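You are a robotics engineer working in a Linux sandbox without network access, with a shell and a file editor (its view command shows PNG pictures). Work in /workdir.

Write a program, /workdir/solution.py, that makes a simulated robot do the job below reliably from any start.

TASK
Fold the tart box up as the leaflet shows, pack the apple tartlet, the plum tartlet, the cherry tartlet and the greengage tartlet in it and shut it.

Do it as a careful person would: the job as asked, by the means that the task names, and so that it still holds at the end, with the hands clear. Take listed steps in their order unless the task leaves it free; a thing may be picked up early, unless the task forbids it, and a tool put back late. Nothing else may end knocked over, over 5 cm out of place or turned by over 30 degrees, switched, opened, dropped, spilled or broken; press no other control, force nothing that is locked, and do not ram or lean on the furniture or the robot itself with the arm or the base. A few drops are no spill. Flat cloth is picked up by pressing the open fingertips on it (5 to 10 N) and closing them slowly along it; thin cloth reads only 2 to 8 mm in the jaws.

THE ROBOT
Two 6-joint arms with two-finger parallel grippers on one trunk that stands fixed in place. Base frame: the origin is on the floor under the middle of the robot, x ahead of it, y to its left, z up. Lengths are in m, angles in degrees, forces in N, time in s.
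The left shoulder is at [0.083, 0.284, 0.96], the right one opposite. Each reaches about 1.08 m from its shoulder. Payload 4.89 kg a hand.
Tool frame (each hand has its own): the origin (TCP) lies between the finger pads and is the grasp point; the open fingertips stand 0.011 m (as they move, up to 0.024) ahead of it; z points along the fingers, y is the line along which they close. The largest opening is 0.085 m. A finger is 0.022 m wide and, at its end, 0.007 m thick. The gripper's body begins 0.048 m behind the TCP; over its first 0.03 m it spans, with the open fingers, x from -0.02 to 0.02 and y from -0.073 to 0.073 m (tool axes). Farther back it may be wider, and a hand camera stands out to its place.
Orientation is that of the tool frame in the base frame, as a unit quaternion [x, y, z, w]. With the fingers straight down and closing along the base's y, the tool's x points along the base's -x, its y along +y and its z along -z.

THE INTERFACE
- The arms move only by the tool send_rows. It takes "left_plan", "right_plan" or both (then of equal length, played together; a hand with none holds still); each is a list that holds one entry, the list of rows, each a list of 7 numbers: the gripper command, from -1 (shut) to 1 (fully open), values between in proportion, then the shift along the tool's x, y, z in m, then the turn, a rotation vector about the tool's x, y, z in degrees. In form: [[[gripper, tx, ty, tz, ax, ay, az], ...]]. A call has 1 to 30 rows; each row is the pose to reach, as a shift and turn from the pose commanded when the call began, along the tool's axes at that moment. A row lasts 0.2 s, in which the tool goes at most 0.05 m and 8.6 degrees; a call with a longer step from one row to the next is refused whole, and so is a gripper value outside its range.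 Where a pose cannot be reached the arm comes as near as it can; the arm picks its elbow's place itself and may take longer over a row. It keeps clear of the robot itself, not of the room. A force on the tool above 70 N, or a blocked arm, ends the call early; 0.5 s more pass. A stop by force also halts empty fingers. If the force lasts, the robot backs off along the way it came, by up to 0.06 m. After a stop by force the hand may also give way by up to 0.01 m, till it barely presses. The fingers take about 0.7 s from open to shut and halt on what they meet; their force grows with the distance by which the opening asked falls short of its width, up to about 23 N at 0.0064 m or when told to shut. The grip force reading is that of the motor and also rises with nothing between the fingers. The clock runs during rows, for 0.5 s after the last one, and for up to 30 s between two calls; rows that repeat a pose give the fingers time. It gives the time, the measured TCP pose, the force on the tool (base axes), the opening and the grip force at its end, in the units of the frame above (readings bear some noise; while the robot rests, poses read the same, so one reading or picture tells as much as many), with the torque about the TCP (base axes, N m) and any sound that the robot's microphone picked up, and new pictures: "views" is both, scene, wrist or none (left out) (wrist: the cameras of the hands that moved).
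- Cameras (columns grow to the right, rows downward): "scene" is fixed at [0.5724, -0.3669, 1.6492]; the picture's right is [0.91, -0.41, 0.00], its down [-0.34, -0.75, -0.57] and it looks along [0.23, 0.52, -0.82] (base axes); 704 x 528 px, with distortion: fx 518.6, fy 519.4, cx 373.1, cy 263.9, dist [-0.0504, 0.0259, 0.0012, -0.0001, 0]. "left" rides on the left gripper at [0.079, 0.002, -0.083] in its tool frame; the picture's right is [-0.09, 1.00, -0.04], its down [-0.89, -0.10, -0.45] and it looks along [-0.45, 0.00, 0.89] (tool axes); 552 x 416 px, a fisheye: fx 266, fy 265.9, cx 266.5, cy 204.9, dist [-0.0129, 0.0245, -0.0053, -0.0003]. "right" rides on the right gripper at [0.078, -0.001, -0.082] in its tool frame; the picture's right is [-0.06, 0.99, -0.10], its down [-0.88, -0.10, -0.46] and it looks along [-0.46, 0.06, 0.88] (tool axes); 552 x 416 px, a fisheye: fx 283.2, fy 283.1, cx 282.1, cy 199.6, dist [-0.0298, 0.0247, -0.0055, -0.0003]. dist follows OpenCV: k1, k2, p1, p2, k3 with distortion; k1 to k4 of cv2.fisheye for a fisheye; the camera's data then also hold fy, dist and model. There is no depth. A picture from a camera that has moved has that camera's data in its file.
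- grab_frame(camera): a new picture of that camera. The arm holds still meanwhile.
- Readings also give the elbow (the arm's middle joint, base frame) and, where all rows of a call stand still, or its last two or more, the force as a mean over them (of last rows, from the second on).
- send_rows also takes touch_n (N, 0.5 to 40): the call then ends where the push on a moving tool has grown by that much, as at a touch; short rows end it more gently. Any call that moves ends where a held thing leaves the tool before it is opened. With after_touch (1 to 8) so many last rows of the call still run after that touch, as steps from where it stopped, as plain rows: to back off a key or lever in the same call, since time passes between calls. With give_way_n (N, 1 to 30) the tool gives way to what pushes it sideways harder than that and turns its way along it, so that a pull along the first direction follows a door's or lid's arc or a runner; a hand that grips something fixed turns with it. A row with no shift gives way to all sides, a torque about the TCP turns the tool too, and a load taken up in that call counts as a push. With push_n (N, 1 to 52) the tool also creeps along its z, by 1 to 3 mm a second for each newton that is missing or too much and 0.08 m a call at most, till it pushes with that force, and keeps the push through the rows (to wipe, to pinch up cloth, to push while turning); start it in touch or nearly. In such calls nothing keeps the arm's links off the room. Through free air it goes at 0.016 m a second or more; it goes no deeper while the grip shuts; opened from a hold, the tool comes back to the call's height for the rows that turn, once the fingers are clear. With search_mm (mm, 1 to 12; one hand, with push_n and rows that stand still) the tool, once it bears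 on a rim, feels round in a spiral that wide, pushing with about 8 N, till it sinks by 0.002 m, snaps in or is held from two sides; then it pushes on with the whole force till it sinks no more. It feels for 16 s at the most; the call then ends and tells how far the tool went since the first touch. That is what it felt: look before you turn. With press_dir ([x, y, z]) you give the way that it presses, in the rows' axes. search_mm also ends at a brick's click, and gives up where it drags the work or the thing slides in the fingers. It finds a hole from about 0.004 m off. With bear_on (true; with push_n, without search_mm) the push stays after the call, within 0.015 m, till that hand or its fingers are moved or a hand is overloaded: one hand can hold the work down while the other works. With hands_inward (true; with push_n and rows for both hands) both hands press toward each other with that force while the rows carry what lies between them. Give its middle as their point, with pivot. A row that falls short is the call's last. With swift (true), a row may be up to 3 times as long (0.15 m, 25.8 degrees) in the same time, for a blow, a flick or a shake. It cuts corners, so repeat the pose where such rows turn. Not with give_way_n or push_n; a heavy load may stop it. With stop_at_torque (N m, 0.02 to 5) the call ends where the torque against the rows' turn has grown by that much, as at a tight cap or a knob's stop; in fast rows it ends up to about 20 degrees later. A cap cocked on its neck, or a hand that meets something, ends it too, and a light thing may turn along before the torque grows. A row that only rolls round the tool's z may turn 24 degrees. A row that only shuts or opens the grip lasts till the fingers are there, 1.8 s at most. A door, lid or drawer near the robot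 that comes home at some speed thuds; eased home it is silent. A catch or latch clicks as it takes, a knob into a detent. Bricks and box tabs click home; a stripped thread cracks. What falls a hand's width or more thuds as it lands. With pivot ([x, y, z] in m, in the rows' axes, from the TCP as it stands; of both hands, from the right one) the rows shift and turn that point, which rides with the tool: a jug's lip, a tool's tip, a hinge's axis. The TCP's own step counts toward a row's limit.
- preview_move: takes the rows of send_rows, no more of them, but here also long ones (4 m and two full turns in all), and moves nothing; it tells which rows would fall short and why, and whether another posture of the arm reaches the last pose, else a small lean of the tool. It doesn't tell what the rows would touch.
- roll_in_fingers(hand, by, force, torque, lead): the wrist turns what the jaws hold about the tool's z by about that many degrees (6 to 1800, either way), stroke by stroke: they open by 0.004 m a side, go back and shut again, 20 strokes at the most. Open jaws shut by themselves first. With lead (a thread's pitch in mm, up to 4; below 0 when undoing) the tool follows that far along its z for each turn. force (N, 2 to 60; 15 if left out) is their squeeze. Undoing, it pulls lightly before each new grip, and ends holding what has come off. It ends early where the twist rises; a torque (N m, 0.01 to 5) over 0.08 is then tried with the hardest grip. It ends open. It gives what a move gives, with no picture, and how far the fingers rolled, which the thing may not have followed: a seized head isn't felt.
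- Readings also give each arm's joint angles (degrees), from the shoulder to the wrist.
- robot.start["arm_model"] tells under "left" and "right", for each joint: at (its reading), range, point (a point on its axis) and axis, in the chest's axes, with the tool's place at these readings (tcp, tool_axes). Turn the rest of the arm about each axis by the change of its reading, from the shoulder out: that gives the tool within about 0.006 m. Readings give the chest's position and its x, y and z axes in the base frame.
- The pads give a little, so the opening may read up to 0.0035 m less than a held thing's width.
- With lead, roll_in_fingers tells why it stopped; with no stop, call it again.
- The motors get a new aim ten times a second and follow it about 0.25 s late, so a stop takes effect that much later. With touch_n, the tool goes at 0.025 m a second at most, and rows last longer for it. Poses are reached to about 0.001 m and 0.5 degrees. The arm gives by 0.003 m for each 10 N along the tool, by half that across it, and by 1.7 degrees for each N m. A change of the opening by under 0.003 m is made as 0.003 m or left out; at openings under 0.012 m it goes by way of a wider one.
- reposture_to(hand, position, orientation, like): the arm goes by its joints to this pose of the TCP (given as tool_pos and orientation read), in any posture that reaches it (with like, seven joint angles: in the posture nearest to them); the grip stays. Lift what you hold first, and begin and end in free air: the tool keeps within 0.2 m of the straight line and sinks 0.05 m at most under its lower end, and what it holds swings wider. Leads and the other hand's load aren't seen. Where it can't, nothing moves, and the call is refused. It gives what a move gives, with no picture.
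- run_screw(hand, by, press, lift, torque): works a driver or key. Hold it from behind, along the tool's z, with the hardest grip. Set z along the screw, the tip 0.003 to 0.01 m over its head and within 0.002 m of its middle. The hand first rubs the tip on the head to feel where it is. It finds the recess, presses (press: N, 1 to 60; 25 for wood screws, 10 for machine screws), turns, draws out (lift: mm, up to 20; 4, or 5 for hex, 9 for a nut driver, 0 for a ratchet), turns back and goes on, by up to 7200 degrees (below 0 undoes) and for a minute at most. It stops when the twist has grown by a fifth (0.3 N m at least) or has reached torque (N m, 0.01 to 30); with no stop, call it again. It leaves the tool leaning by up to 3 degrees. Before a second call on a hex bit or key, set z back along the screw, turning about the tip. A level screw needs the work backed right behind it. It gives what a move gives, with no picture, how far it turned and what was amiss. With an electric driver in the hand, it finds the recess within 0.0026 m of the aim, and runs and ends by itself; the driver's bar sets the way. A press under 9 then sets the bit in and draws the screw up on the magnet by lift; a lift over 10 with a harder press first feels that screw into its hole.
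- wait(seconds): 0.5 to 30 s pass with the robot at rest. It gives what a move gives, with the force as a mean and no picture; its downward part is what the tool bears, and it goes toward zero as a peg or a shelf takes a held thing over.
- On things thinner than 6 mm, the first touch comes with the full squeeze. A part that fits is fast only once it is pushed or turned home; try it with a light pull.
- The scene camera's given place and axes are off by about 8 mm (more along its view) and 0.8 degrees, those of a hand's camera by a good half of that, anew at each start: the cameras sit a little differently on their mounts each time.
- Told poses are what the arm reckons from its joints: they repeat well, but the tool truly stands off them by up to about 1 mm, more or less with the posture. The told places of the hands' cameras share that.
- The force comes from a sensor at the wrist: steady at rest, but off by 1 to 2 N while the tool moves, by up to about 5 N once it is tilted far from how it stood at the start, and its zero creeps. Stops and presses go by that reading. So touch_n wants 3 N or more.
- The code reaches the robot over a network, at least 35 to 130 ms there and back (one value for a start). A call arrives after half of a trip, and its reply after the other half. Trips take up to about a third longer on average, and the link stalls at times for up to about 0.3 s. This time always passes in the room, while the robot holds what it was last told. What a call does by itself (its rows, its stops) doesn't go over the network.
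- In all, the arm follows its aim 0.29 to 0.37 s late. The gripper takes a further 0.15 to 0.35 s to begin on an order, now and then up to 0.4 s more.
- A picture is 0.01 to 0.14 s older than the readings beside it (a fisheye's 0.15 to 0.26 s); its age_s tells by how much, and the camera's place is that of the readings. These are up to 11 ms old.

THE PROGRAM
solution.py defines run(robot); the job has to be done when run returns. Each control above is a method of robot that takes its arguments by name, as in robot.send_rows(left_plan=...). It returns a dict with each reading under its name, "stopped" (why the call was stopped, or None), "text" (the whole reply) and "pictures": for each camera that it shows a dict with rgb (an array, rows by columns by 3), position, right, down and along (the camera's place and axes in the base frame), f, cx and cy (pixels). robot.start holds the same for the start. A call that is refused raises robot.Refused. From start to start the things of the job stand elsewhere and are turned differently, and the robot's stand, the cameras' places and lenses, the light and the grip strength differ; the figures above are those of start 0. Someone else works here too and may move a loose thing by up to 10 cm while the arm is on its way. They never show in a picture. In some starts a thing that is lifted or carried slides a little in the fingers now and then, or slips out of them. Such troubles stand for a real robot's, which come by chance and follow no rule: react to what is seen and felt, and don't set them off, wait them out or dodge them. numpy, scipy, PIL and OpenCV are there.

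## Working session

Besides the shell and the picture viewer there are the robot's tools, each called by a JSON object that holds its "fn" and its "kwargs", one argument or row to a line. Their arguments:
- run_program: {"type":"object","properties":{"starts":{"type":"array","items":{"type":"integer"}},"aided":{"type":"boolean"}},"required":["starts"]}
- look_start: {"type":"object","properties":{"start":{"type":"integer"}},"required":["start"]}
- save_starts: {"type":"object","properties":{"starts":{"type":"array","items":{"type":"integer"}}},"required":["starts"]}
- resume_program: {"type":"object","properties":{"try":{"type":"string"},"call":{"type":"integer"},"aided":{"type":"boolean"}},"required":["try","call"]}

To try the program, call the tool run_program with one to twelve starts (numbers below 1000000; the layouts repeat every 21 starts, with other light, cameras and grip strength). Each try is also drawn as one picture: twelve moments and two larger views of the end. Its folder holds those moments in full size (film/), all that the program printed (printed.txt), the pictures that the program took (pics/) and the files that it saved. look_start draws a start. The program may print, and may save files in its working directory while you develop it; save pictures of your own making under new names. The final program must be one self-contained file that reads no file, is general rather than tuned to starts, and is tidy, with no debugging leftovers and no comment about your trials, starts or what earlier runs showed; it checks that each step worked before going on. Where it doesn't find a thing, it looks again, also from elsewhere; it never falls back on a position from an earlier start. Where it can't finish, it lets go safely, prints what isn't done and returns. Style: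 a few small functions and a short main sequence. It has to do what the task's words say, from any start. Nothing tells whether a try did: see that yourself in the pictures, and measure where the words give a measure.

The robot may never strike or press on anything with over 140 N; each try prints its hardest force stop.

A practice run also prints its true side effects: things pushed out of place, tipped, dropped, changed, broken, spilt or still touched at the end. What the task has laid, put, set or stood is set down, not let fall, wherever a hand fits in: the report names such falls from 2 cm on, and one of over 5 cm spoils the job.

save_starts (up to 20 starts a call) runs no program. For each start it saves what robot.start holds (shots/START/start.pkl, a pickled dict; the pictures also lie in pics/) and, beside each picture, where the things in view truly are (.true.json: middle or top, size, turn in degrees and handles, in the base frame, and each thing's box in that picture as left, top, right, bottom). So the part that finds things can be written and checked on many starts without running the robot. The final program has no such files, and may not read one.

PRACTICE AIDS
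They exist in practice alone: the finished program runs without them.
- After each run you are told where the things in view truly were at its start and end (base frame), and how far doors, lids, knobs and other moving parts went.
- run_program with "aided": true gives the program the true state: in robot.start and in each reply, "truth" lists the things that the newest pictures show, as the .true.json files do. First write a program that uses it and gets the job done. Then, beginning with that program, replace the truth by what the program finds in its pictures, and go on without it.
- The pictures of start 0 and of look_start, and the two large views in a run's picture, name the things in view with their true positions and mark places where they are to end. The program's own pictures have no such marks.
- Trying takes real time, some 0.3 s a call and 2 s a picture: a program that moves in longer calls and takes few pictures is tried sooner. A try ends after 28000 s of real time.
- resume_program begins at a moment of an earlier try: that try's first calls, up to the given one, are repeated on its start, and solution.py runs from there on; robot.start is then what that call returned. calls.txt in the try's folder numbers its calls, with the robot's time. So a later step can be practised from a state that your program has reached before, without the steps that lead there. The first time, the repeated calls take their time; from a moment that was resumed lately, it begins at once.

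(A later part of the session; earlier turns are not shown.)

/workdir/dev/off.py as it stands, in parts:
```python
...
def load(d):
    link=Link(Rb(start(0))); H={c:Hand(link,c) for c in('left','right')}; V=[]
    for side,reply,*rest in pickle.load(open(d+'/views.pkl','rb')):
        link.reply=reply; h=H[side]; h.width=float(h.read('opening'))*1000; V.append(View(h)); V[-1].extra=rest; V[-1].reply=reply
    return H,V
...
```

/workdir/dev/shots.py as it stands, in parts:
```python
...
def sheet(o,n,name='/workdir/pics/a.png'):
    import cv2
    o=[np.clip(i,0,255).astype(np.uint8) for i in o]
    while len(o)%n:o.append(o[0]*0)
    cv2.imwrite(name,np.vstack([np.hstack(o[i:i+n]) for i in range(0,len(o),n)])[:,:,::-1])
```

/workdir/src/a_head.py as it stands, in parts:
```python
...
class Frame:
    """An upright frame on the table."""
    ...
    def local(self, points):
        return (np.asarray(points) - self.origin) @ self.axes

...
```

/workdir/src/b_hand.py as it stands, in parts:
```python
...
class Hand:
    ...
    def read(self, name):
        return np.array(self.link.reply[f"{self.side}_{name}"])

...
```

```bash
cd /workdir && for s in 1 4 5 9; do echo "=== $s"; awk '/done fold_lid_panels/{f=1} f' runs/047_start$s/log.txt | grep -v squeeze | cut -c1-130 | head -60; done | cut -c1-130 | head -150
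```

```text
=== 1
#210 487s == done fold_lid_panels true [-1.7 -1.8 -0.4] 0.4 tilt 0 BW=28 FW=89 IW=90 LBE=84 LS=89 LF=103 RBE=84 RS=89 WT=89
#211 491s locate [680.4 153.  746.9] 2.0 moved [-1.7 -3.8] 0.1 share 0.96 true [ 0.   2.  -0.4] 0.3 tilt 0 BW=28 FW=89 LBE=84 LLW=
#211 491s  round 1.9 [ 56.2 -51.9  23. ] [  75.7 -262.9    8.1] gr 0
#211 491s  round 1.7 [56.  61.1 23. ] [  79.7 -375.9    8.1] gr 0
#211 491s grip [738.1 108.  759.1  93.    2.4 -45.9] [126.4   3.3 599.3 150. ]
#213 499s  round 2.2 [ 55.1 -54.9  23. ] [  76.7 -259.9    8.1] gr 0
#215 502s    > ['touch']
#219 513s locate [680.5 143.3 746.9] 2.1 moved [-0.2 -9.6] 0.2 share 0.94 true [ 0.3  1.7 -0.4] 0.2 tilt 0 BW=25 FW=89 IW=90 LBE=8
#219 513s  round 1.7 [ 54. -53.  23.] [  77.6 -252.3    8.1] gr 0
#219 513s  round 1.7 [56.2 61.  23. ] [  79.6 -366.3    8.1] gr 0
#219 513s grip [736.1  97.4 759.1  93.    2.4 -45.9] [128.2   5.5 626.4 151.5]
#221 521s  round 1.7 [ 55.7 -59.1  23. ] [  75.6 -246.3    8.1] gr 0
#223 523s    > ['touch']
#227 534s locate [681.1 128.8 746.9] 1.7 moved [  0.1 -14.6] -0.4 share 0.93 true [-0.1  1.4 -0.4] 0.2 tilt 0 BW=24 FW=89 IW=90 LB
#227 534s  round 1.8 [ 55.3 -53.7  23. ] [  76.  -236.8    8.1] gr 0
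#227 534s  round 1.6 [57.8 60.3 23. ] [  77.  -350.8    8.1] gr 0
#227 534s grip [737.8  81.8 759.1  93.    2.4 -45.9] [128.1   6.7 649.1 153.8]
#229 542s  round 1.8 [ 56.2 -58.7  23. ] [  75.  -231.8    8.1] gr 0
#231 544s    > ['touch']
#235 555s locate [666.7 107.1 746.9] 14.6 moved [-15.1 -21.2] 12.9 share 0.94 true [ 0.3  1.4 -0.4] 0.3 tilt 0 BW=24 FW=89 IW=90 L
#235 555s  round 1.9 [ 54.2 -54.6  23. ] [  81.1 -228.     8.1] gr 0
#235 555s  round 1.8 [55.9 62.8 23. ] [ 109.1 -342.     8.1] gr 0
#235 555s grip [731.6  72.9 759.1 105.   11.9 -44.4] [135.1   8.9 540.4 179.4]
#240 573s locate [667.2 106.2 746.9] 14.7 moved [ 0.2 -1. ] 0.1 share 0.94 true [ 0.1  2.4 -0.4] 0.2 tilt 0 BW=24 FW=89 LBE=85 LLW
#240 573s  round 1.8 [ 54.9 -51.8  23. ] [  80.6 -230.1    8.1] gr 0
#240 573s grip [732.1  75.  759.1 105.   11.9 -44.4] [198.    3.3 535.2 179.1]
#246 592s locate [667.2 105.7 746.9] 14.7 moved [-0.1 -0.5] -0.0 share 0.88 true [ 0.2  2.9 -0.4] 0.2 tilt 0 BW=24 FW=89 LBE=85 LL
#246 592s  round 1.7 [ 54.9 -51.7  23. ] [  80.6 -229.6    8.1] gr 0
#246 592s grip [732.1  74.5 759.1 105.   11.9 -44.4] [198.    3.2 536.  179.2]
#252 611s locate [667.  105.9 746.9] 14.7 moved [-0.1  0.2] 0.0 share 0.95 true [ 0.3  2.7 -0.4] 0.2 tilt 0 BW=24 FW=89 LBE=85 LLW
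#253 616s  round 4.7 [  29.5 -458.    30. ] [1.2 0.6 1.1] ch 0
#253 616s  round 3.9 [   6.1 -361.9   30. ] [0.2 0.6 1.1] pl 0
#253 616s  round 3.3 [  75.3 -295.3   30. ] [-0.8  0.6  1.1] gr 0
#253 616s  round 2.7 [ 105.8 -399.5   30. ] [1.2 0.6 1.1] ap 0
#253 616s grip [ 763.3 -242.6  766.1  180.    12.    -0. ] [ 37.9 198.  530.6 349.5]
#254 621s  round 3.9 [   4.8 -362.7   32. ] [ 1.3  1.6 -0.9] pl 0
#262 635s    > ['stopped in row 4 (right hand): the held thing left the tool; the commanded pose is now the measured one']
#263 636s    > ['stopped in row 4 (right hand): the held thing left the tool; the commanded pose is now the measured one']
#264 637s grip [627.2 131.7 757.1 150.   10.4  -6. ] [198.    9.8 429.2 234.2]
#266 645s  round 1.4 [-32.   34.3  86.8] [ 0.6  0.1 -0.8] pl 0
#266 645s carried 2.8 [array([-1.,  0.,  0.])]
#268 649s set r cmd [-31.1  34.8   9.7] meas [-30.9  34.3  10.9] F [0.2 0.  2.7] w 47.199999999999996 
#272 658s locate [667.2 106.1 746.9] 14.7 moved [0.2 0.1] 0.0 share 0.96 true [ 0.   2.6 -0.4] 0.1 tilt 0 BW=24 FW=89 LBE=85 LLW=8
#272 658s  round 3.9 [-28.5  32.2  23. ] [-1.5  1.   0.1] pl 0
#272 658s  round 1.7 [ 54.9 -51.8  23. ] [-103.5   61.     0.1] pl 0
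#272 658s grip [732.1  74.8 759.1 105.   11.9 -44.4] [ 70.2   3.4 535.2 179.2]
#278 677s locate [667.  106.  746.9] 14.7 moved [-0.2 -0. ] -0.0 share 0.95 true [ 0.2  2.6 -0.4] 0.2 tilt 0 BW=24 FW=89 LBE=85 LL
#278 677s  round 4.0 [-28.5  32.2  23. ] [-1.3  1.1  0.1] pl 0
#279 682s  round 4.5 [  30.1 -457.9   30. ] [0.6 0.3 1.1] ch 0
#279 682s  round 3.5 [  74.7 -295.9   30. ] [-0.4  1.3  1.1] gr 0
#279 682s  round 3.1 [ 106.5 -399.4   30. ] [0.6 0.3 1.1] ap 0
#279 682s grip [ 810.5 -328.7  766.1  180.    12.    -0. ] [ 40.8 198.  402.1 349.9]
#280 687s  round 4.3 [  29.6 -458.2   32. ] [ 1.   0.7 -0.9] ch 0
#288 701s grip [643.6  69.7 757.1 249.    4.3  11.2] [ 18.1   5.1 412.2 282.8]
#290 709s  round 1.3 [-29.3 -29.5  86.8] [-1.2  1.9  0.2] ch 0
#290 709s carried 4.0 [array([ 2., -1.,  0.])]
#292 713s set r cmd [-33.5 -27.7   9.7] meas [-34.  -27.8  10.6] F [-0.5 -0.2  1.8] w 46.4 
#296 720s locate [667.  106.2 746.9] 14.7 moved [0.  0.2] 0.0 share 0.94 true [ 0.2  2.4 -0.4] 0.2 tilt 0 BW=24 FW=89 LBE=85 LLW=8
#296 720s  round 4.4 [-32.4 -25.7  23. ] [-0.2 -0.1  0.1] ch 0
#296 720s  round 4.0 [-28.5  32.2  23. ] [-1.2  0.9  0.1] pl 0
=== 4
#197 468s == done fold_lid_panels true [-5.2 -4.6 -0.4] -0.5 tilt 0 BW=27 FW=90 IW=86 LBE=84 LS=90 LF=103 RBE=86 RS=90 WT=93
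#198 472s locate [707.2  75.  732.9] -4.5 moved [-4.  -4.7] -0.3 share 0.73 true [-1.2  0.1 -0.4] -0.2 tilt 0 BW=27 FW=90 IW=86 LB
#198 472s  round 1.7 [ 56.8 -54.7  23. ] [  97.6 -208.     8.1] pl 0
#198 472s grip [759.7  21.  745.1  87.   -2.4 -45.9] [198.    8.5 728.8 151.2]
#203 491s locate [706.7  74.8 732.9] -4.6 moved [-0.4 -0.3] -0.1 share 0.84 true [-0.8  0.4 -0.4] -0.1 tilt 0 BW=27 FW=90 IW=86 LB
#204 495s  round 3.7 [  99.2 -368.3   30. ] [-1.9  1.3  1.1] ch 0
#204 495s  round 3.4 [ 172.1 -253.    30. ] [-0.9 -0.7  1.1] pl 0
#204 495s  round 3.2 [  84.8 -302.2   30. ] [-0.9  0.3  1.1] gr 0
#204 495s  round 2.8 [ 224.9 -360.1   30. ] [-0.9  0.3  1.1] ap 0
#204 495s grip [ 774.9 -299.   752.1  135.     8.5   -8.5] [ 23.4 198.  626.6 273.9]
#209 510s locate [706.6  74.5 732.9] -4.5 moved [-0.1 -0.3] 0.1 share 0.76 true [-0.6  0.6 -0.4] -0.2 tilt 0 BW=27 FW=90 IW=86 LBE
#209 510s  round 1.6 [ 57.7 -53.6  23. ] [  97.2 -208.5    8.1] pl 0
#209 510s grip [760.1  21.5 745.1  87.   -2.4 -45.9] [198.    6.4 726.5 151.1]
#215 530s locate [706.6  74.4 732.9] -4.5 moved [ 0.  -0.1] 0.0 share 0.86 true [-0.7  0.7 -0.4] -0.2 tilt 0 BW=27 FW=90 IW=86 LBE
#216 534s  round 3.4 [ 172.1 -252.7   30. ] [-1.2 -0.9  1.1] pl 0
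#216 534s  round 3.4 [  84.7 -301.7   30. ] [-1.2  0.1  1.1] gr 0
#216 534s  round 3.4 [ 169.4 -344.2   30. ] [-0.2  0.1  1.1] ch 0
#216 534s  round 2.6 [ 224.7 -358.8   30. ] [-1.2 -0.9  1.1] ap 0
#216 534s grip [ 765.8 -233.3  752.1  180.    12.    -0. ] [ 78.2 198.  518.8 348.1]
#217 540s  round 3.5 [  79.9 -302.3   32. ] [ 3.7  0.3 -0.9] gr 0
#225 554s    > ['stopped in row 5 (right hand): the held thing left the tool; the commanded pose is now the measured one']
#227 558s grip [677.6 112.  743.1 126.    7.1  -9.7] [198.   10.  420.4 193.3]
#229 565s  round 1.2 [-28.7  30.2  86.8] [ 0.6  0.2 -0.8] gr 0
#229 565s carried 2.4 [array([ 2., -4.,  0.])]
#231 570s set r cmd [-34.3  38.9   9.7] meas [-33.5  39.   10.5] F [-0.1  0.2  1.9] w 42.8 
#235 579s locate [706.6  74.6 732.9] -4.6 moved [-0.   0.1] -0.0 share 0.83 true [-0.6  0.8 -0.4] -0.2 tilt 0 BW=27 FW=90 IW=86 LB
#235 579s  round 3.5 [-28.6  34.8  23. ] [-1.8 -0.6  0.1] gr 0
#236 583s  round 3.5 [ 172.5 -253.4   30. ] [-1.3 -0.2  1.1] pl 0
#236 583s  round 3.1 [ 169.7 -343.9   30. ] [-0.3 -0.2  1.1] ch 0
#236 583s  round 2.5 [ 225.1 -359.5   30. ] [-1.3 -0.2  1.1] ap 0
#236 583s grip [ 846.4 -281.7  752.1  180.    12.    -0. ] [ 24.6 198.  239.5 355.4]
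#237 588s  round 3.2 [ 169.2 -343.8   32. ] [ 0.2 -0.3 -0.9] ch 0
#245 603s grip [672.5  48.1 743.1 228.    8.    8.9] [ 20.1   5.3 355.6 317.5]
#247 610s  round 1.5 [-28.9 -28.8  86.8] [-1.4  0.9  0.2] ch 0
#247 610s  round 1.1 [-7.  11.  86.8] [-26.4 -37.1   0.2] ch 0
#247 610s carried 1.3 [array([ 2., -1.,  0.]), array([27., 37.,  0.])]
#249 614s set r cmd [-34.  -28.3   9.7] meas [-34.1 -28.4  10.6] F [-0.   0.2  2.2] w 45.6 
#253 621s locate [706.6  74.6 732.9] -4.6 moved [ 0.1 -0. ] -0.0 share 0.94 true [-0.7  0.8 -0.4] -0.2 tilt 0 BW=27 FW=90 IW=86 LB
#253 621s  round 3.9 [-31.7 -26.6  23. ] [-1.9 -0.5  0.1] ch 0
#253 621s  round 3.5 [-28.6  34.8  23. ] [-1.9 -0.5  0.1] gr 0
#254 626s  round 3.5 [ 172.6 -253.4   30. ] [-1.4 -0.2  1.1] pl 0
#254 626s  round 2.9 [ 225.3 -359.5   30. ] [-1.4 -0.2  1.1] ap 0
#254 626s grip [ 856.4 -192.3  752.1  180.    12.    -0. ] [ 76.5 198.  123.9 343.5]
#255 631s  round 3.3 [ 172.1 -253.9   32. ] [-0.9  0.3 -0.9] pl 0
#264 647s grip [739.1 106.9 743.1 141.    9.3  -7.6] [ 16.    3.3 168.9 227.1]
#266 653s  round 0.9 [29.  33.8 86.8] [ 0.7  0.  -0.8] pl 0
#266 653s carried 2.2 [array([-2.,  0.,  0.])]
#268 658s set r cmd [31.8 35.   9.7] meas [31.9 35.6 10.9] F [0.  0.  2.9] w 43.2 
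#272 667s locate [710.5  77.  732.9] -4.6 moved [3.6 2.7] -0.0 share 0.85 true [-0.7  0.6 -0.4] -0.1 tilt 0 BW=27 FW=90 IW=86 LBE=
#272 667s  round 3.9 [30.6 33.6 23. ] [-0.7 -0.9  0.1] pl 0
#272 667s  round 3.7 [-32.7 -26.7  23. ] [-0.7 -0.9  0.1] ch 0
#272 667s  round 3.4 [-29.7  34.7  23. ] [-0.7 -0.9  0.1] gr 0
#273 671s  round 2.8 [ 221.7 -362.6   30. ] [-1.2  0.3  1.1] ap 0
#273 671s grip [ 899.9 -302.   752.1  180.    12.    -0. ] [198.  198.   37.8 354. ]
#274 676s  round 2.9 [ 220.9 -362.3   32. ] [-0.4  0.  -0.9] ap 0
#282 690s grip [740.   45.4 743.1 309.   -7.6   9.3] [  8.2  10.2 385.3 155.7]
#284 698s  round 1.1 [ 38.3 -43.5  86.8] [-6.1 16.5 -1.8] ap 0
#284 698s carried 0.4 [array([  6., -16.,   0.])]
#288 705s locate [710.4  77.1 732.9] -4.7 moved [-0.1  0.2] -0.1 share 0.94 true [-0.6  0.4 -0.4] -0.1 tilt 0 BW=27 FW=90 IW=86 LB
#288 705s  round 3.8 [30.6 33.6 23. ] [-0.6 -1.1  0.1] pl 0
=== 5
#225 552s == done fold_lid_panels true [-2.1 -1.1  1.4] 0.1 tilt 0 BW=34 FW=89 IW=90 LBE=84 LS=89 LF=103 RBE=85 RS=89 WT=89
#226 556s locate [780.9  91.3 734.1] 5.9 moved [-2.  -2.6] 0.2 share 0.95 true [-0.1  1.5  1.4] -0.1 tilt 0 BW=34 FW=89 IW=90 LBE=
#227 561s  round 4.0 [ 108.8 -145.6   30. ] [-1.1  1.3  3.9] ch 0
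#227 561s  round 3.4 [ 151.8 -235.4   30. ] [-1.1  2.3  3.9] gr 0
#227 561s  round 3.2 [ 231.4 -117.    30. ] [-1.1  1.3  3.9] pl 0
#227 561s  round 2.4 [164.9 -89.   30. ] [-1.1  0.3  3.9] ap 0
#227 561s grip [903.3 -40.9 753.3  96.    1.3 -11.9] [ 28.9 127.7  29.9 163.2]
#228 568s  round 4.4 [ 107.3 -144.5   32. ] [0.5 0.4 1.9] ch 0
#236 582s grip [745.4 122.9 744.3 141.    9.3  -7.6] [198.    9.8 111.6 225.6]
#238 588s  round 1.3 [-31.1  33.   86.8] [-0.6  1.   3. ] ch 0
#238 588s carried 2.8 [array([ 0., -1.,  0.])]
#240 593s    > ['touch']
#240 593s set r cmd [-31.2  35.8  10.5] meas [-31.2  35.8  10.5] F [-0.3  0.   1. ] w 45.199999999999996 
#244 603s locate [781.   90.9 734.1] 5.9 moved [ 0.1 -0.4] -0.0 share 0.94 true [-0.2  1.9  1.4] -0.1 tilt 0 BW=34 FW=89 IW=90 LBE
#244 603s  round 4.5 [-29.9  35.2  23. ] [-0.7  1.1  2.9] ch 0
#245 607s  round 3.6 [ 231.7 -116.8   30. ] [-1.5  1.5  3.9] pl 0
#245 607s  round 3.4 [ 151.2 -234.2   30. ] [-0.5  1.5  3.9] gr 0
#245 607s  round 2.4 [164.1 -89.8  30. ] [-0.5  1.5  3.9] ap 0
#245 607s grip [ 954.9 -124.6  753.3   72.    -3.7  -11.4] [189.1 197.2  22.  126. ]
#246 615s  round 3.4 [ 150.3 -233.5   32. ] [0.5 0.9 1.9] gr 0
#254 630s grip [752.3  58.7 744.3 240.    6.   10.4] [ 21.2   5.4  88.7 291.1]
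#256 638s  round 1.2 [-30.1 -29.1  86.8] [-1.1  1.1  3. ] gr 0
#256 638s carried 2.4 [array([ 1., -1.,  0.])]
#258 642s set r cmd [-32.7 -28.1   9.7] meas [-32.9 -28.7  11.1] F [-0.3 -0.5  2.9] w 45.199999999999996 
#262 649s locate [781.   91.2 734.1] 5.9 moved [-0.   0.2] 0.0 share 0.95 true [-0.2  1.7  1.4] -0.1 tilt 0 BW=34 FW=89 IW=90 LBE=
#262 649s  round 4.4 [-29.8  35.2  23. ] [-0.7  0.9  2.9] ch 0
#262 649s  round 3.8 [-31.2 -26.9  23. ] [-0.7 -0.1  2.9] gr 0
```

```bash
cd /workdir && awk '/#274 676s/{f=1} f' runs/047_start4/log.txt | cut -c1-200 | head -40; echo; echo === 5;  awk '/#262 649s/{f=1} f' runs/047_start5/log.txt | cut -c1-130 | head -52
```

```text
#274 676s  round 2.9 [ 220.9 -362.3   32. ] [-0.4  0.  -0.9] ap 0
#277 682s squeeze 61 0.0
#278 683s squeeze 58 0.1
#279 685s squeeze 55 0.0
#280 687s squeeze 52 0.1
#281 689s squeeze 49 0.0
#282 690s squeeze 46 1.2
#282 690s grip [740.   45.4 743.1 309.   -7.6   9.3] [  8.2  10.2 385.3 155.7]
#284 698s  round 1.1 [ 38.3 -43.5  86.8] [-6.1 16.5 -1.8] ap 0
#284 698s carried 0.4 [array([  6., -16.,   0.])]
#288 705s locate [710.4  77.1 732.9] -4.7 moved [-0.1  0.2] -0.1 share 0.94 true [-0.6  0.4 -0.4] -0.1 tilt 0 BW=27 FW=90 IW=86 LBE=84 LS=90 LF=103 RBE=86 RLW=83 RS=90 WT=93
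#288 705s  round 3.8 [30.6 33.6 23. ] [-0.6 -1.1  0.1] pl 0
#288 705s  round 3.5 [-32.7 -26.8  23. ] [-0.6 -1.1  0.1] ch 0
#288 705s  round 3.2 [ 30.7 -28.6  23. ] [-0.6 -1.1  0.1] ap 0
#288 705s  round 3.2 [-28.7  34.8  23. ] [-1.6 -1.1  0.1] gr 0
#289 705s == done pack true [-0.6  0.4 -0.4] -0.1 tilt 0 BW=27 FW=90 IW=86 LBE=84 LS=90 LF=103 RBE=86 RLW=83 RS=90 WT=93
#290 707s locate [710.4  76.8 732.9] -4.7 moved [ 0.1 -0.3] 0.0 share 0.92 true [-0.7  0.7 -0.4] -0.1 tilt 0 BW=27 FW=90 IW=86 LBE=84 LLW=84 LS=90 LF=103 RBE=86 RS=90 WT=93
#295 727s    > ['stops so far: 1, the hardest at 78 N', 'stopped in row 17 (left hand): the force on the tool passed its limit at 78 N (the readings are from after the stop); the commanded pose is now
#295 727s FAILED shut_lid Trouble('the left hand was stopped in row 17 (left hand): the force on the tool passed its limit at 78 N (the readings are from after the stop); the commanded pose is now the
#296 727s true [  2.2 -10.3  -0.4] -0.1 tilt 0 BW=89 FW=89 IW=89 LLW=86 LS=89 L=46 LF=103 RLW=85 RS=89 WT=91
#297 727s true [  2.2 -10.3  -0.4] -0.1 tilt 0 BW=89 FW=89 IW=89 LLW=86 LS=89 L=46 LF=103 RLW=85 RS=89 WT=91
#298 727s true [  2.2 -10.5  -0.4] -0.1 tilt 0 BW=89 FW=89 LLW=86 LS=89 L=46 LF=103 RBE=90 RLW=85 RS=89 WT=91

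=== 5
#262 649s locate [781.   91.2 734.1] 5.9 moved [-0.   0.2] 0.0 share 0.95 true [-0.2  1.7  1.4] -0.1 tilt 0 BW=34 FW=89 IW=90 LBE=
#262 649s  round 4.4 [-29.8  35.2  23. ] [-0.7  0.9  2.9] ch 0
#262 649s  round 3.8 [-31.2 -26.9  23. ] [-0.7 -0.1  2.9] gr 0
#263 654s  round 3.6 [ 231.4 -117.2   30. ] [-1.2  1.6  3.9] pl 0
#263 654s  round 2.5 [164.9 -89.2  30. ] [-1.2  0.6  3.9] ap 0
#263 654s grip [955.8  19.1 753.6   6.  -21.9  -2.3] [ 45.  114.9  25.4  23.5]
#269 672s locate [781.   91.1 734.1] 5.9 moved [ 0.  -0.1] -0.0 share 0.96 true [-0.2  1.8  1.4] -0.1 tilt 0 BW=34 FW=89 IW=90 LBE
#269 672s  round 4.4 [-29.9  35.2  23. ] [-0.7  1.   2.9] ch 0
#269 672s  round 3.8 [-31.2 -27.   23. ] [-0.7 -0.   2.9] gr 0
#270 677s  round 3.7 [ 231.9 -117.1   30. ] [-1.7  1.6  3.9] pl 0
#270 677s  round 2.9 [ 170.1 -170.    30. ] [-1.7  1.6  3.9] ap 0
#270 677s grip [968.  -59.3 753.4  42.  -11.9 -10.7] [ 76.3 148.2  24.1  56.9]
#271 685s  round 3.7 [ 169.1 -168.9   32. ] [-0.6  0.6  1.9] ap 0
#274 691s squeeze 61 0.0
#275 692s squeeze 58 0.1
#276 694s squeeze 55 0.0
#277 696s squeeze 52 0.1
#278 698s squeeze 49 1.0
#279 700s squeeze 46 2.6
#279 700s grip [809.8 129.3 744.4  42.  -11.9 -10.7] [ 13.    5.1 233.1  26.5]
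#281 706s  round 1.0 [33.  33.8 86.7] [-3.4 -0.1  1.2] ap 0
#281 706s carried 3.1 [array([2., 0., 0.])]
#283 710s set r cmd [30.6 35.3  9.8] meas [31.3 35.8 10.8] F [-0.1  0.   2.4] w 45.900000000000006 
#288 723s locate [781.   91.1 734.1] 5.9 moved [-0.   0.1] 0.0 share 0.96 true [-0.2  1.7  1.4] -0.1 tilt 0 BW=34 FW=89 IW=90 LBE=
#288 723s  round 4.5 [-29.8  35.2  23. ] [-0.7  0.9  2.9] ch 0
#288 723s  round 3.8 [-31.2 -26.9  23. ] [-0.7 -0.1  2.9] gr 0
#288 723s  round 3.2 [29.4 34.1 23. ] [-0.7  0.9  2.9] ap 0
#289 728s  round 3.3 [28.6 28.5 30. ] [-0.5  6.6 -4.1] ap 0
#289 728s  round 3.3 [ 231.7 -117.2   30. ] [-1.5  1.6  3.9] pl 0
#289 728s grip [1025.7    0.2  754.6   30.   -32.9  -19. ] [198.  137.5  22.4  28.7]
#290 736s  round 4.6 [ 230.3 -116.4   32. ] [0.  1.  1.9] pl 0
#293 742s squeeze 61 0.0
#294 744s squeeze 58 0.0
#295 745s squeeze 55 0.1
#296 747s squeeze 52 0.0
#297 749s squeeze 49 0.4
#298 751s squeeze 46 1.7
#298 751s grip [871.6 -57.  754.6 114.   15.5 -34.7] [198.  195.   42.6 213.8]
#299 755s    > ['stopped in row 16 (right hand): the held thing left the tool; the commanded pose is now the measured one']
#301 757s carried 0.0 []
#305 768s locate [781.1  91.1 734.1] 5.9 moved [ 0.1 -0.1] -0.0 share 0.95 true [-0.3  1.8  1.4] -0.1 tilt 0 BW=34 FW=89 IW=90 LBE
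#305 768s  round 4.3 [-29.9  35.2  23. ] [-0.8  1.   2.9] ch 0
#305 768s  round 3.7 [-31.2 -27.   23. ] [-0.8 -0.   2.9] gr 0
#305 768s  round 3.3 [29.4 34.2 23. ] [-0.8  1.   2.9] ap 0
#306 772s  round 3.4 [28.5 29.6 30. ] [-0.5  5.6 -4.1] ap 0
#307 777s  round 4.3 [-30.2  32.4  30. ] [-0.8  3.8 -4.1] ch 0
#307 777s  round 3.9 [-31.5 -29.7  30. ] [-0.8  2.8 -4.1] gr 0
#307 777s  round 3.1 [28.1 31.5 30. ] [ 0.2  3.8 -4.1] ap 0
#307 777s  round 2.0 [  48.  -164.6   30. ] [-3.8  0.8 16.9] pl 78
#307 777s grip [843.8 -66.9 753.3 171.   11.9  -1.9] [140.   50.4  25.8 310.3]
#308 782s  round 1.9 [  49.5 -164.2   32. ] [-5.2  0.2 14.9] pl 78
#311 787s squeeze 61 0.0
```

```bash
cd /workdir && cat dev/shots.py | head -40; cat > dev/t7.py <<'EOF'
exec(open('/workdir/dev/off.py').read())
o=[]
for r,idx in((1,0),(2,0),(7,0),(11,0),(4,-3),(5,-3)):
    H,V=load(f'/workdir/runs/047_start{r}')
    P=[v for v in V if v.extra[2]=='pack' and abs(Frame(*v.extra[1]).local(v.tip)[2]-150)<40 and v.width<5 and np.abs(Frame(*v.extra[1]).local(v.tip)[:2]).max()<60]
    v=P[idx if idx==0 else -1]
    o.append(v.picture['rgb'])
sheet(o,3)
EOF
python dev/t7.py
```

```text
import pickle,json,glob,numpy as np
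def start(s): return pickle.load(open(f'/workdir/shots/{s}/start.pkl','rb'))
def truth(s):
    T={}
    for f in glob.glob(f'/workdir/shots/{s}/pics/*.true.json'):
        t=json.load(open(f)); t=t['things'] if isinstance(t,dict) else t
        T.update({x['name']:x for x in t})
    return T
def sheet(o,n,name='/workdir/pics/a.png'):
    import cv2
    o=[np.clip(i,0,255).astype(np.uint8) for i in o]
    while len(o)%n:o.append(o[0]*0)
    cv2.imwrite(name,np.vstack([np.hstack(o[i:i+n]) for i in range(0,len(o),n)])[:,:,::-1])
```

View /workdir/pics/a.png

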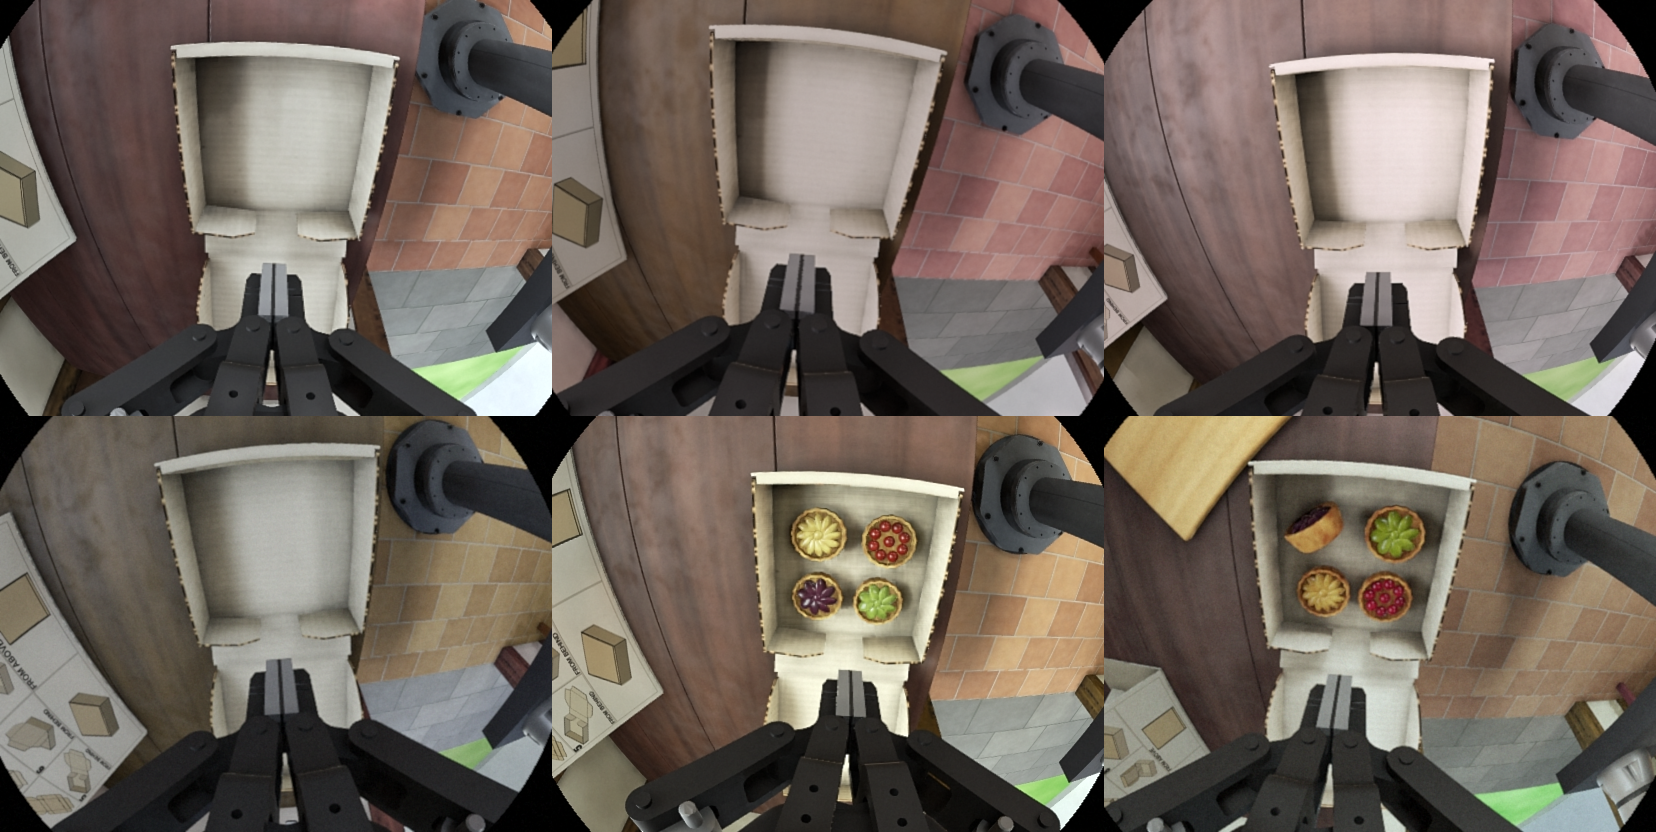

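```bash
cd /workdir && ls runs/047_start4/film runs/047_start4/pics | tail -32 | tr '\n' ' '; python - <<'EOF'
import cv2,glob,numpy as np
f=sorted(glob.glob('/workdir/runs/047_start4/pics/*.png'))[-3:]
o=[cv2.resize(cv2.imread(p),(880,660),interpolation=cv2.INTER_CUBIC) for p in f]
g=sorted(glob.glob('/workdir/runs/047_start4/film/*'))[-1]
o.append(cv2.resize(cv2.imread(g),(880,660)))
cv2.imwrite('/workdir/pics/a.png',np.vstack([np.hstack(o[:2]),np.hstack(o[2:])]))
EOF
grep -E "closed|shut" runs/04[3-6]*/log.txt | cut -c1-260
```

```text
274_right.json 274_right.png 284_right.json 284_right.png 291_right.json 291_right.png 292_right.json 292_right.png 293_right.json 293_right.png 305_right.json 305_right.png 311_right.json 311_right.png 312_right.json 312_right.png 313_right.json 313_right.png 324_right.json 324_right.png 328_right.json 328_right.png 329_scene.json 329_scene.png 330_right.json 330_right.png 336_scene.json 336_scene.png 337_left.json 337_left.png 338_right.json 338_right.png runs/043_start14/log.txt:#246 535s == done shut_lid BW=90 FW=89 IW=91 LLW=88 LS=90 L=92 RLW=88 RS=90 WT=89
runs/046_start12/log.txt:#332 813s == done shut_lid BW=90 FW=90 IW=95 LLW=88 LS=90 L=92 RLW=88 RS=90 WT=84
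```

View /workdir/pics/a.png

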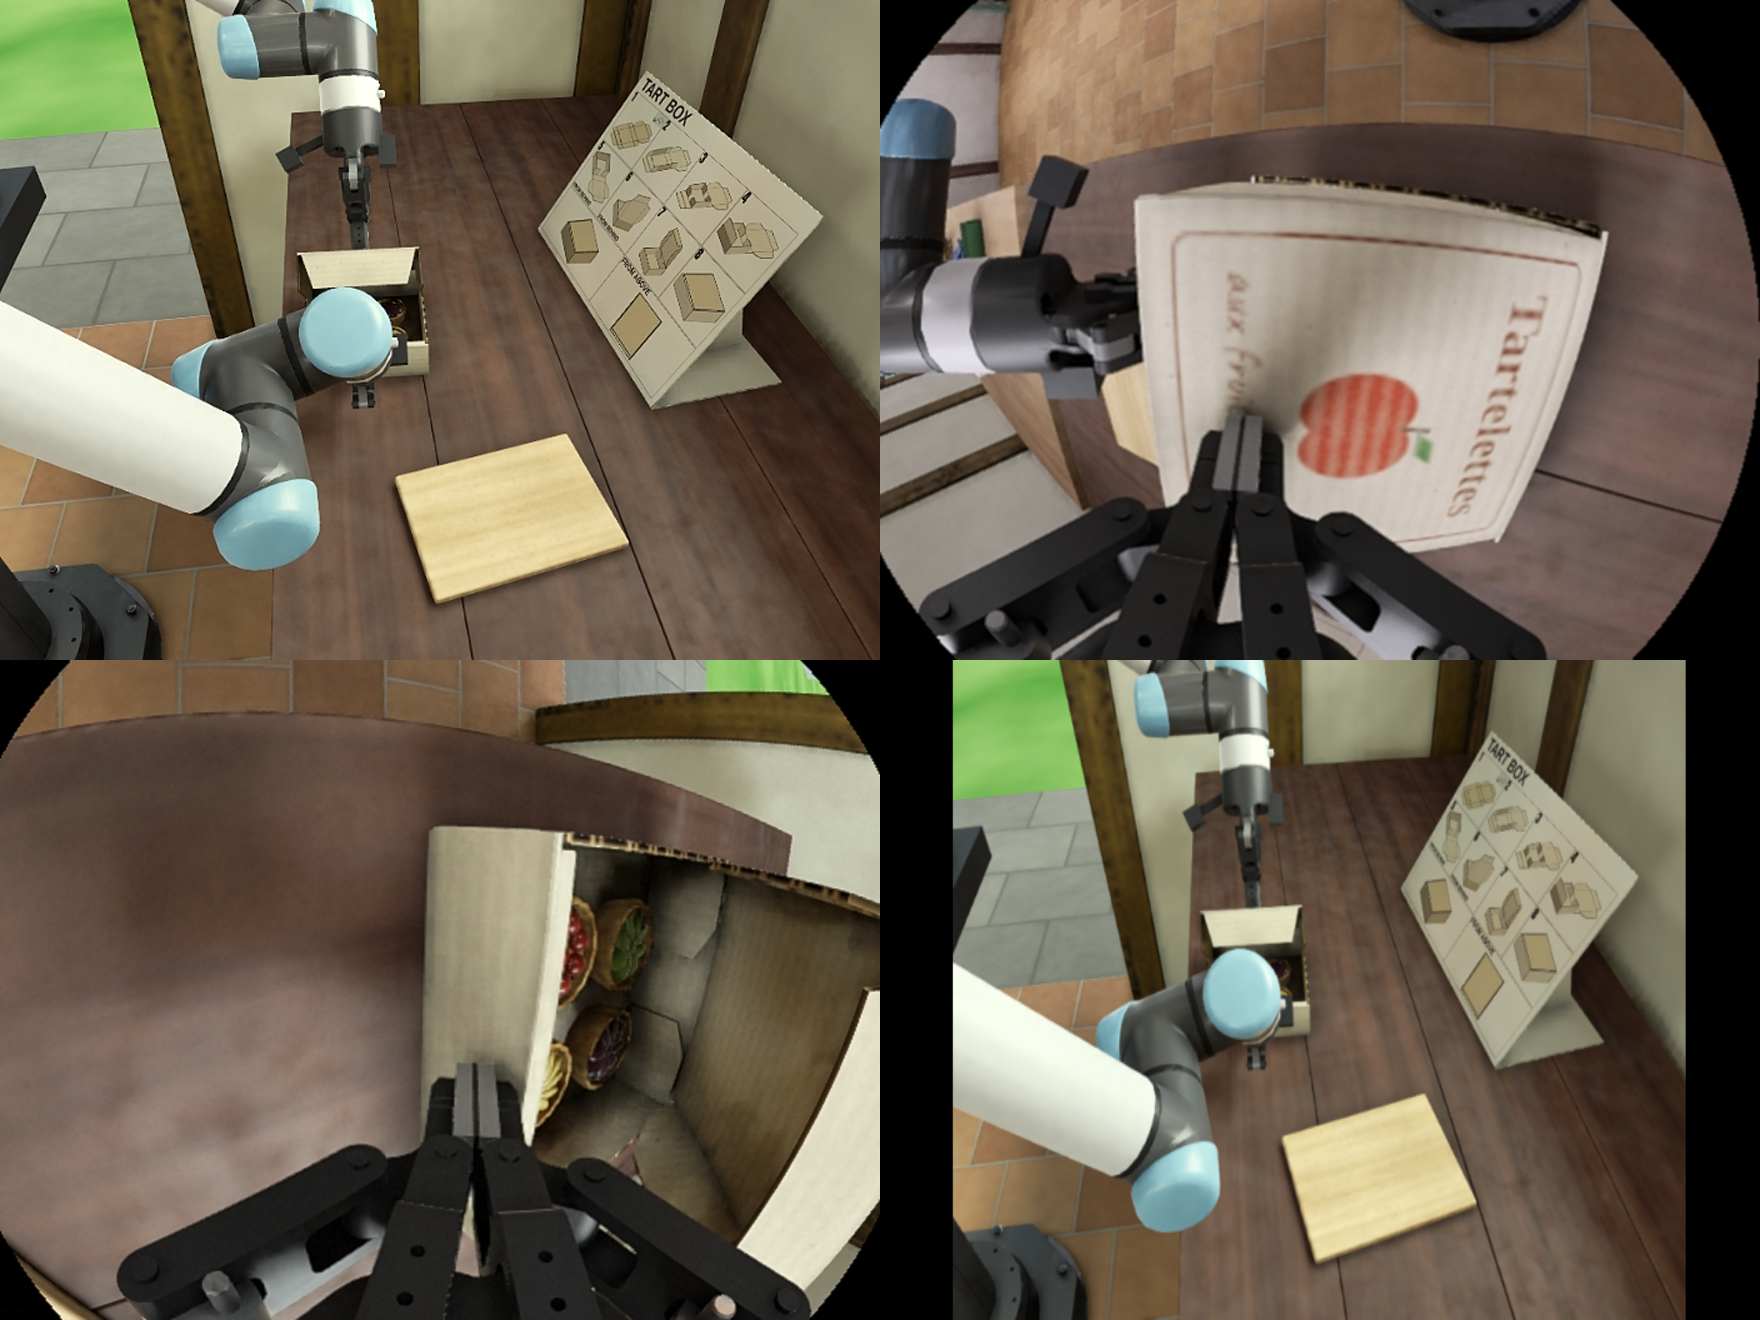

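```bash
cd /workdir && echo == 6; tail -14 runs/047_start6/log.txt | cut -c1-220; echo == 8; awk '/done roll_inner/{f=1} f' runs/047_start8/log.txt | cut -c1-170; grep " edge \[" runs/047_start8/log.txt; echo == 3; cut -c1-170 runs/047_start3/log.txt | head -40
```

```text
== 6
#90 222s ear dip -1 0.5376967
#93 230s locate [771.9 190.2 735.7] 1.5 moved [-0.2 -0.5] 0.0 share 0.81 true [-1.3  0.9 -0.2] -0.4 tilt 0 LBE=84 LS=75 RBE=85 RS=74
#106 269s ear dip 1 0.32206205
#106 269s ear dip -1 0.39198425
#107 269s == done fold_ears true [-1.   1.7 -0.2] -0.6 tilt 0 LBE=84 LFE=83 LS=77 RBE=85 RFE=84 RS=74
#108 273s locate [770.9 190.5 735.7] 1.3 moved [-1.1  0.3] -0.2 share 1.0 true [-0.1  1.3 -0.2] -0.3 tilt 0 LBE=84 LFE=83 LS=77 RBE=85 RFE=84 RS=74
#110 277s down r cmd [60.5  0.  -2.5] meas [61.1  0.2  0.3] F [ 0.6 -1.   7.2] w 0.0 
#113 281s edge r cmd [47.1 -0.  -2.5] meas [52.6  1.5  0.4] F [11.9 -2.   7.3] w 0.0 
#114 286s lifted r cmd [18.6 -0.  39. ] meas [22.1  1.7 44.7] F [ 9.2 -0.4 13.1] w 0.0 
#121 303s    > ['stops so far: 1, the hardest at 71 N', 'stopped in row 3 (left hand): the force on the tool passed its limit at 71 N (the readings are from after the stop); the commanded pose is now the mea']
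#121 303s FAILED raise_front Trouble('the right hand was stopped in row 3 (left hand): the force on the tool passed its limit at 71 N (the readings are from after the stop); the commanded pose is now the measured one') 
#122 303s true [ 0.1  1.5 -0.2] -0.6 tilt 0 FW=66 IW=21 LBE=84 LFE=83 LS=76 RBE=85 RFE=84 RS=74
#123 303s true [ 0.1  1.5 -0.2] -0.6 tilt 0 FW=66 IW=21 LBE=84 LFE=83 LS=76 RBE=85 RFE=84 RS=74
#124 303s true [ 0.1  1.5 -0.2] -0.6 tilt 0 FW=66 IW=21 LBE=84 LFE=83 LS=76 RBE=85 RFE=84 RS=74
== 8
#131 312s == done roll_inner_wall true [ 1.6 -3.4 -0.5] 0.2 tilt 0 FW=89 IW=91 LBE=84 LFE=90 LS=89 RBE=85 RFE=90 RS=89 WT=88
#133 319s locate [712.7  43.  733. ] -2.6 moved [ 1.1 -4.5] -0.1 share 0.94 true [ 0.3  1.  -0.5] 0.2 tilt 0 IW=91 LBE=84 LS=89 RBE=85 RS=89 WT=88
#136 326s pinch r cmd [-79.  12.  32.] meas [-78.3  12.8  31.7] F [ 0.2  0.6 -0.1] w 2.9 
#140 333s locate [735.1  40.6 733. ] -5.2 moved [ 0.9 -0.4] -0.2 share 0.95 true [ 0.3  1.3 -0.5] 0.1 tilt 0 FW=89 IW=91 LBE=84 LS=89 RBE=85 RS=89 WT=88
#148 350s front r cmd [ -0.  -86.7  33.3] meas [  0.5 -87.9  33.5] F [-0.1 -3.8  0.5] w 0.0 
#151 358s back up r cmd [ -0.  120.5 169.3] meas [  0.3 120.4 171.3] F [-1.7 -1.1  4.2] w 0.0 true [ 0.1 86.8 84.5] 0.1 tilt 91 BW=90 FW=90 IW=91 LBE=90 LS=89 RBE=90 RS=8
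#153 363s released l cmd [ -0.1 121.5   6.1] meas [ -0.2 121.6   6.1] F [-2.2 -0.3 44.8] w 0.0 true [ 0.6 14.5 45.5] 0.2 tilt 33 BW=32 FW=89 IW=91 LBE=84 LS=89 RBE=84 WT=
#156 369s == done raise_back true [-1.  13.1 43.5] 0.4 tilt 32 BW=32 FW=89 IW=91 LBE=84 LS=89 RBE=84 RS=89 WT=88
#163 384s lid down r cmd [ -0.4 178.    2.8] meas [ -0.4 178.    2.8] F [ 3.5  5.1 43.8] w 0.0 true [-1.3 13.4 44.5] 0.1 tilt 32 BW=32 IW=91 LBE=84 LS=89 RBE=84 RS=89
#164 387s locate [733.3  40.2 733. ] -5.1 moved [-1.7 -0.6] 0.1 share 1.0 true [ 0.4 13.9 44.5] 0.0 tilt 32 BW=32 IW=91 LBE=84 LS=89 RBE=84 RS=89
#166 390s down l cmd [55.   0.  -2.5] meas [55.5 -0.1  0.1] F [-0.4  1.1  4.9] w 0.0 
#168 394s edge l cmd [41.3 -0.  -2.5] meas [47.  -0.1  0.1] F [16.  -1.   1.3] w 0.0 
#169 398s lifted l cmd [25.2 -0.  29.1] meas [29.7 -0.2 33.1] F [10.9 -1.9  6. ] w 0.0 
#173 411s over l cmd [-22.6   0.   20.3] meas [-22.3  -0.4  22.1] F [1.7 0.8 4. ] w 0.0 
#176 417s down l cmd [55.   0.  -2.5] meas [54.9  0.3 -2.1] F [-0.3 -0.1 -0.1] w 0.0 
#180 422s edge l cmd [46.6  0.  -0.5] meas [52.2  0.2 -0.6] F [17.2  0.9  5.2] w 0.0 
#181 426s lifted l cmd [30.5  0.  29.2] meas [30.6  0.1 28.8] F [ 0.7 -0.2  0.5] w 0.0 
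#184 430s down l cmd [59.   0.  -3.5] meas [58.2 -0.2 -2.7] F [ 0.3 -0.3 -0.2] w 0.0 
#187 434s edge l cmd [45.4  0.  -0.5] meas [52.2 -0.3 -0.7] F [18.5 -1.1  3. ] w 0.0 
#188 438s lifted l cmd [29.8 -0.  28.1] meas [29.8 -0.  28.3] F [ 0.8 -0.6 -0.5] w 0.0 
#191 443s down l cmd [63.   0.  -4.5] meas [62.7 -0.8 -4.3] F [-0.4  0.9 -0.2] w 0.0 
#195 448s edge l cmd [45.5  0.  -0.5] meas [52.5  0.  -0.7] F [21.8 -0.7  6.2] w 0.0 
#196 452s lifted l cmd [30. -0. 28.] meas [29.8  0.3 27.5] F [0.5 0.3 0.1] w 0.0 
#199 456s down l cmd [67.   0.  -5.5] meas [67.2  0.5 -5.5] F [-0.9  0.8  0.2] w 0.0 
#204 462s edge l cmd [43.4 -0.  -0.5] meas [52.   0.8 -0.2] F [21.4 -1.3  6.1] w 0.0 
#205 466s lifted l cmd [28.6 -0.  26.8] meas [28.9  1.2 26.1] F [-0.3 -0.5 -0.9] w 0.0 
#206 467s FAILED fold_lid_panels Trouble('a panel slips off the fingers') 
#207 467s true [ 0.5 13.6 44.5] 0.4 tilt 32 BW=32 IW=91 LBE=84 LS=89 RBE=84 RLW=83 RS=89
#208 467s true [ 0.5 13.6 44.5] 0.4 tilt 32 BW=32 FW=89 IW=91 LBE=84 LS=89 RBE=84 RLW=83 RS=89 WT=88
#209 467s true [ 0.5 13.6 44.5] 0.4 tilt 32 BW=32 IW=91 LBE=84 LS=89 RBE=84 RLW=83 RS=89 WT=88
#9 28s edge [618.6  95.9 733. ] -5.0 board [ 897.5 -239.   733. ] 152
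== 3
#7 27s    > ['touch']
#8 28s calib 0.88 [ 1.7  4.3 -9.7  0.1  0.3  0.3] [-1.5  1.   2.3 -0.2 -0.3  0.3]
#8 28s edge [583.9 185.7 741.5] 3.5 board [ 704.3 -288.6  741.5] 14
#9 28s == done survey true [ 1.9  2.5 -0. ] -0.0 tilt 0 
#10 34s locate [806.2 -48.3 741.5] 46.7 moved [-0.6 -0.3] -0.0 share 0.86 true [ 2.5  2.5 -0. ] 0.0 tilt 0 
#10 34s push (130+0j) (796-61j) 44 risk [5.] margins now [-102.6  147.6   80.    13.4  -67.    43.6]
#16 52s locate [793.3 -61.2 741.5] 44.4 moved [-2.5  1.8] 0.3 share 0.89 true [ 2.4  2.6 -0. ] 0.0 tilt 0 
#16 52s push (130+0j) (770-86j) 39 risk [24.7] margins now [-95.8 133.9  65.1  13.7 -45.9  63.1]
#22 69s locate [765.9 -85.1 741.5] 39.1 moved [-2.9  2.9] 0.3 share 0.9 true [ 2.2  2.8 -0. ] -0.1 tilt 0 
#22 69s push (-117.5+230j) (769-84j) 37 risk [0.] margins now [-79.7 105.1  15.   13.2  -0.6 104. ]
#28 86s locate [768.6 -83.9 741.5] 37.6 moved [-0.9  0.2] 0.3 share 0.9 true [ 2.1  2.9 -0. ] 0.0 tilt 0 
#28 86s push (-117.5+230j) (773-82j) 36 risk [0.] margins now [-75.2 107.9  15.    6.6  -0.  103. ]
#34 104s locate [771.8 -82.9 741.5] 35.7 moved [-1.3  0.3] 0.1 share 0.9 true [ 2.2  2.9 -0. ] 0.0 tilt 0 
#34 104s push (117.5+230j) (769-85j) 38 risk [0.] margins now [-69.7 111.2  10.   -1.6   1.  102. ]
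#40 122s locate [768.6 -86.7 741.5] 37.8 moved [-1.4 -1.6] 0.3 share 0.89 true [ 1.9  2.9 -0. ] -0.1 tilt 0 
#40 122s push (-117.5+230j) (772-85j) 36 risk [0.] margins now [-75.8 107.8  15.    6.1   0.2 103.6]
#46 140s locate [771.3 -85.7 741.5] 36.2 moved [-1.   0.1] 0.2 share 0.9 true [ 2.   2.9 -0. ] -0.1 tilt 0 
#46 140s push (130+68j) (766-91j) 37 risk [0.7] margins now [-71.1 110.5  10.   -0.8   1.  102.8]
#52 156s locate [764.6 -91.5 741.5] 37.2 moved [-1.7  0. ] 0.6 share 0.89 true [ 2.3  2.8 -0. ] -0.1 tilt 0 
#52 156s push (117.5+230j) (762-93j) 39 risk [0.] margins now [-74.  103.4   8.5   5.9   6.9 109.8]
#58 174s locate [764.6 -94.1 741.5] 40.0 moved [ 1.2 -2.7] 1.0 share 0.88 true [ 2.1  2.8 -0. ] -0.1 tilt 0 
#58 174s push (-117.5+230j) (767-92j) 38 risk [0.] margins now [-82.6 103.2  17.7  13.7   0.9 107. ]
#64 191s locate [767.7 -92.2 741.5] 38.2 moved [-0.1 -0.9] 0.3 share 0.89 true [ 1.7  2.8 -0. ] -0.1 tilt 0 
#64 191s push (117.5+230j) (765-94j) 40 risk [0.] margins now [-77.1 106.5  13.1   5.9   1.6 105.8]
#70 209s locate [765.3 -95.6 741.5] 40.5 moved [-0.6 -1.6] 0.6 share 0.89 true [ 2.2  2.9 -0. ] -0.1 tilt 0 
#70 209s push (-117.5+230j) (768-90j) 36 risk [0.] margins now [-84.1 103.9  16.2  14.   -0.5 106.1]
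#76 225s locate [770.5 -91.5 741.5] 37.0 moved [ 0.9 -2.5] 0.6 share 0.89 true [ 1.6  2.7 -0. ] -0.0 tilt 0 
#76 225s push (117.5+230j) (767-93j) 39 risk [1.2] margins now [-73.4 109.4  13.1  -0.2   1.6 104.5]
#82 242s locate [767.  -95.7 741.5] 39.1 moved [-1.9 -1.6] 0.4 share 0.9 true [ 2.5  2.7 -0. ] 0.1 tilt 0 
#82 242s push (-117.5+230j) (769-92j) 36 risk [0.] margins now [-79.7 105.6  11.4   7.9   1.2 106.4]
#88 258s locate [771.1 -94.3 741.5] 36.6 moved [-0.  -3.4] 0.6 share 0.9 true [ 1.8  3.1 -0. ] -0.1 tilt 0 
#88 258s push (117.5+230j) (768-96j) 38 risk [0.] margins now [-72.4 109.8   6.6  -2.9   2.5 105.3]
#94 276s locate [768.2 -97.3 741.5] 38.8 moved [-0.7 -1.1] 0.4 share 0.89 true [ 1.9  2.7 -0. ] -0.1 tilt 0 
#94 276s push (-117.5+230j) (770-93j) 36 risk [0.] margins now [-78.8 106.7  11.4   5.1   1.2 106.3]
#100 292s locate [772.4 -96.3 741.5] 36.1 moved [-0.2 -3.6] 0.3 share 0.9 true [ 1.9  2.8 -0. ] -0.0 tilt 0 
#100 292s push (130+68j) (765-99j) 37 risk [4.8] margins now [-70.7 110.9   5.4  -6.5   3.1 105.5]
#105 307s FAILED lay_out Trouble('the blank could not be brought within reach of both hands') 
#106 307s true [ 0.6  1.1 -0. ] 0.7 tilt 0 
#107 307s true [ 0.6  1.1 -0. ] 0.7 tilt 0 
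#108 307s true [ 0.6  1.1 -0. ] 0.7 tilt 0 
```

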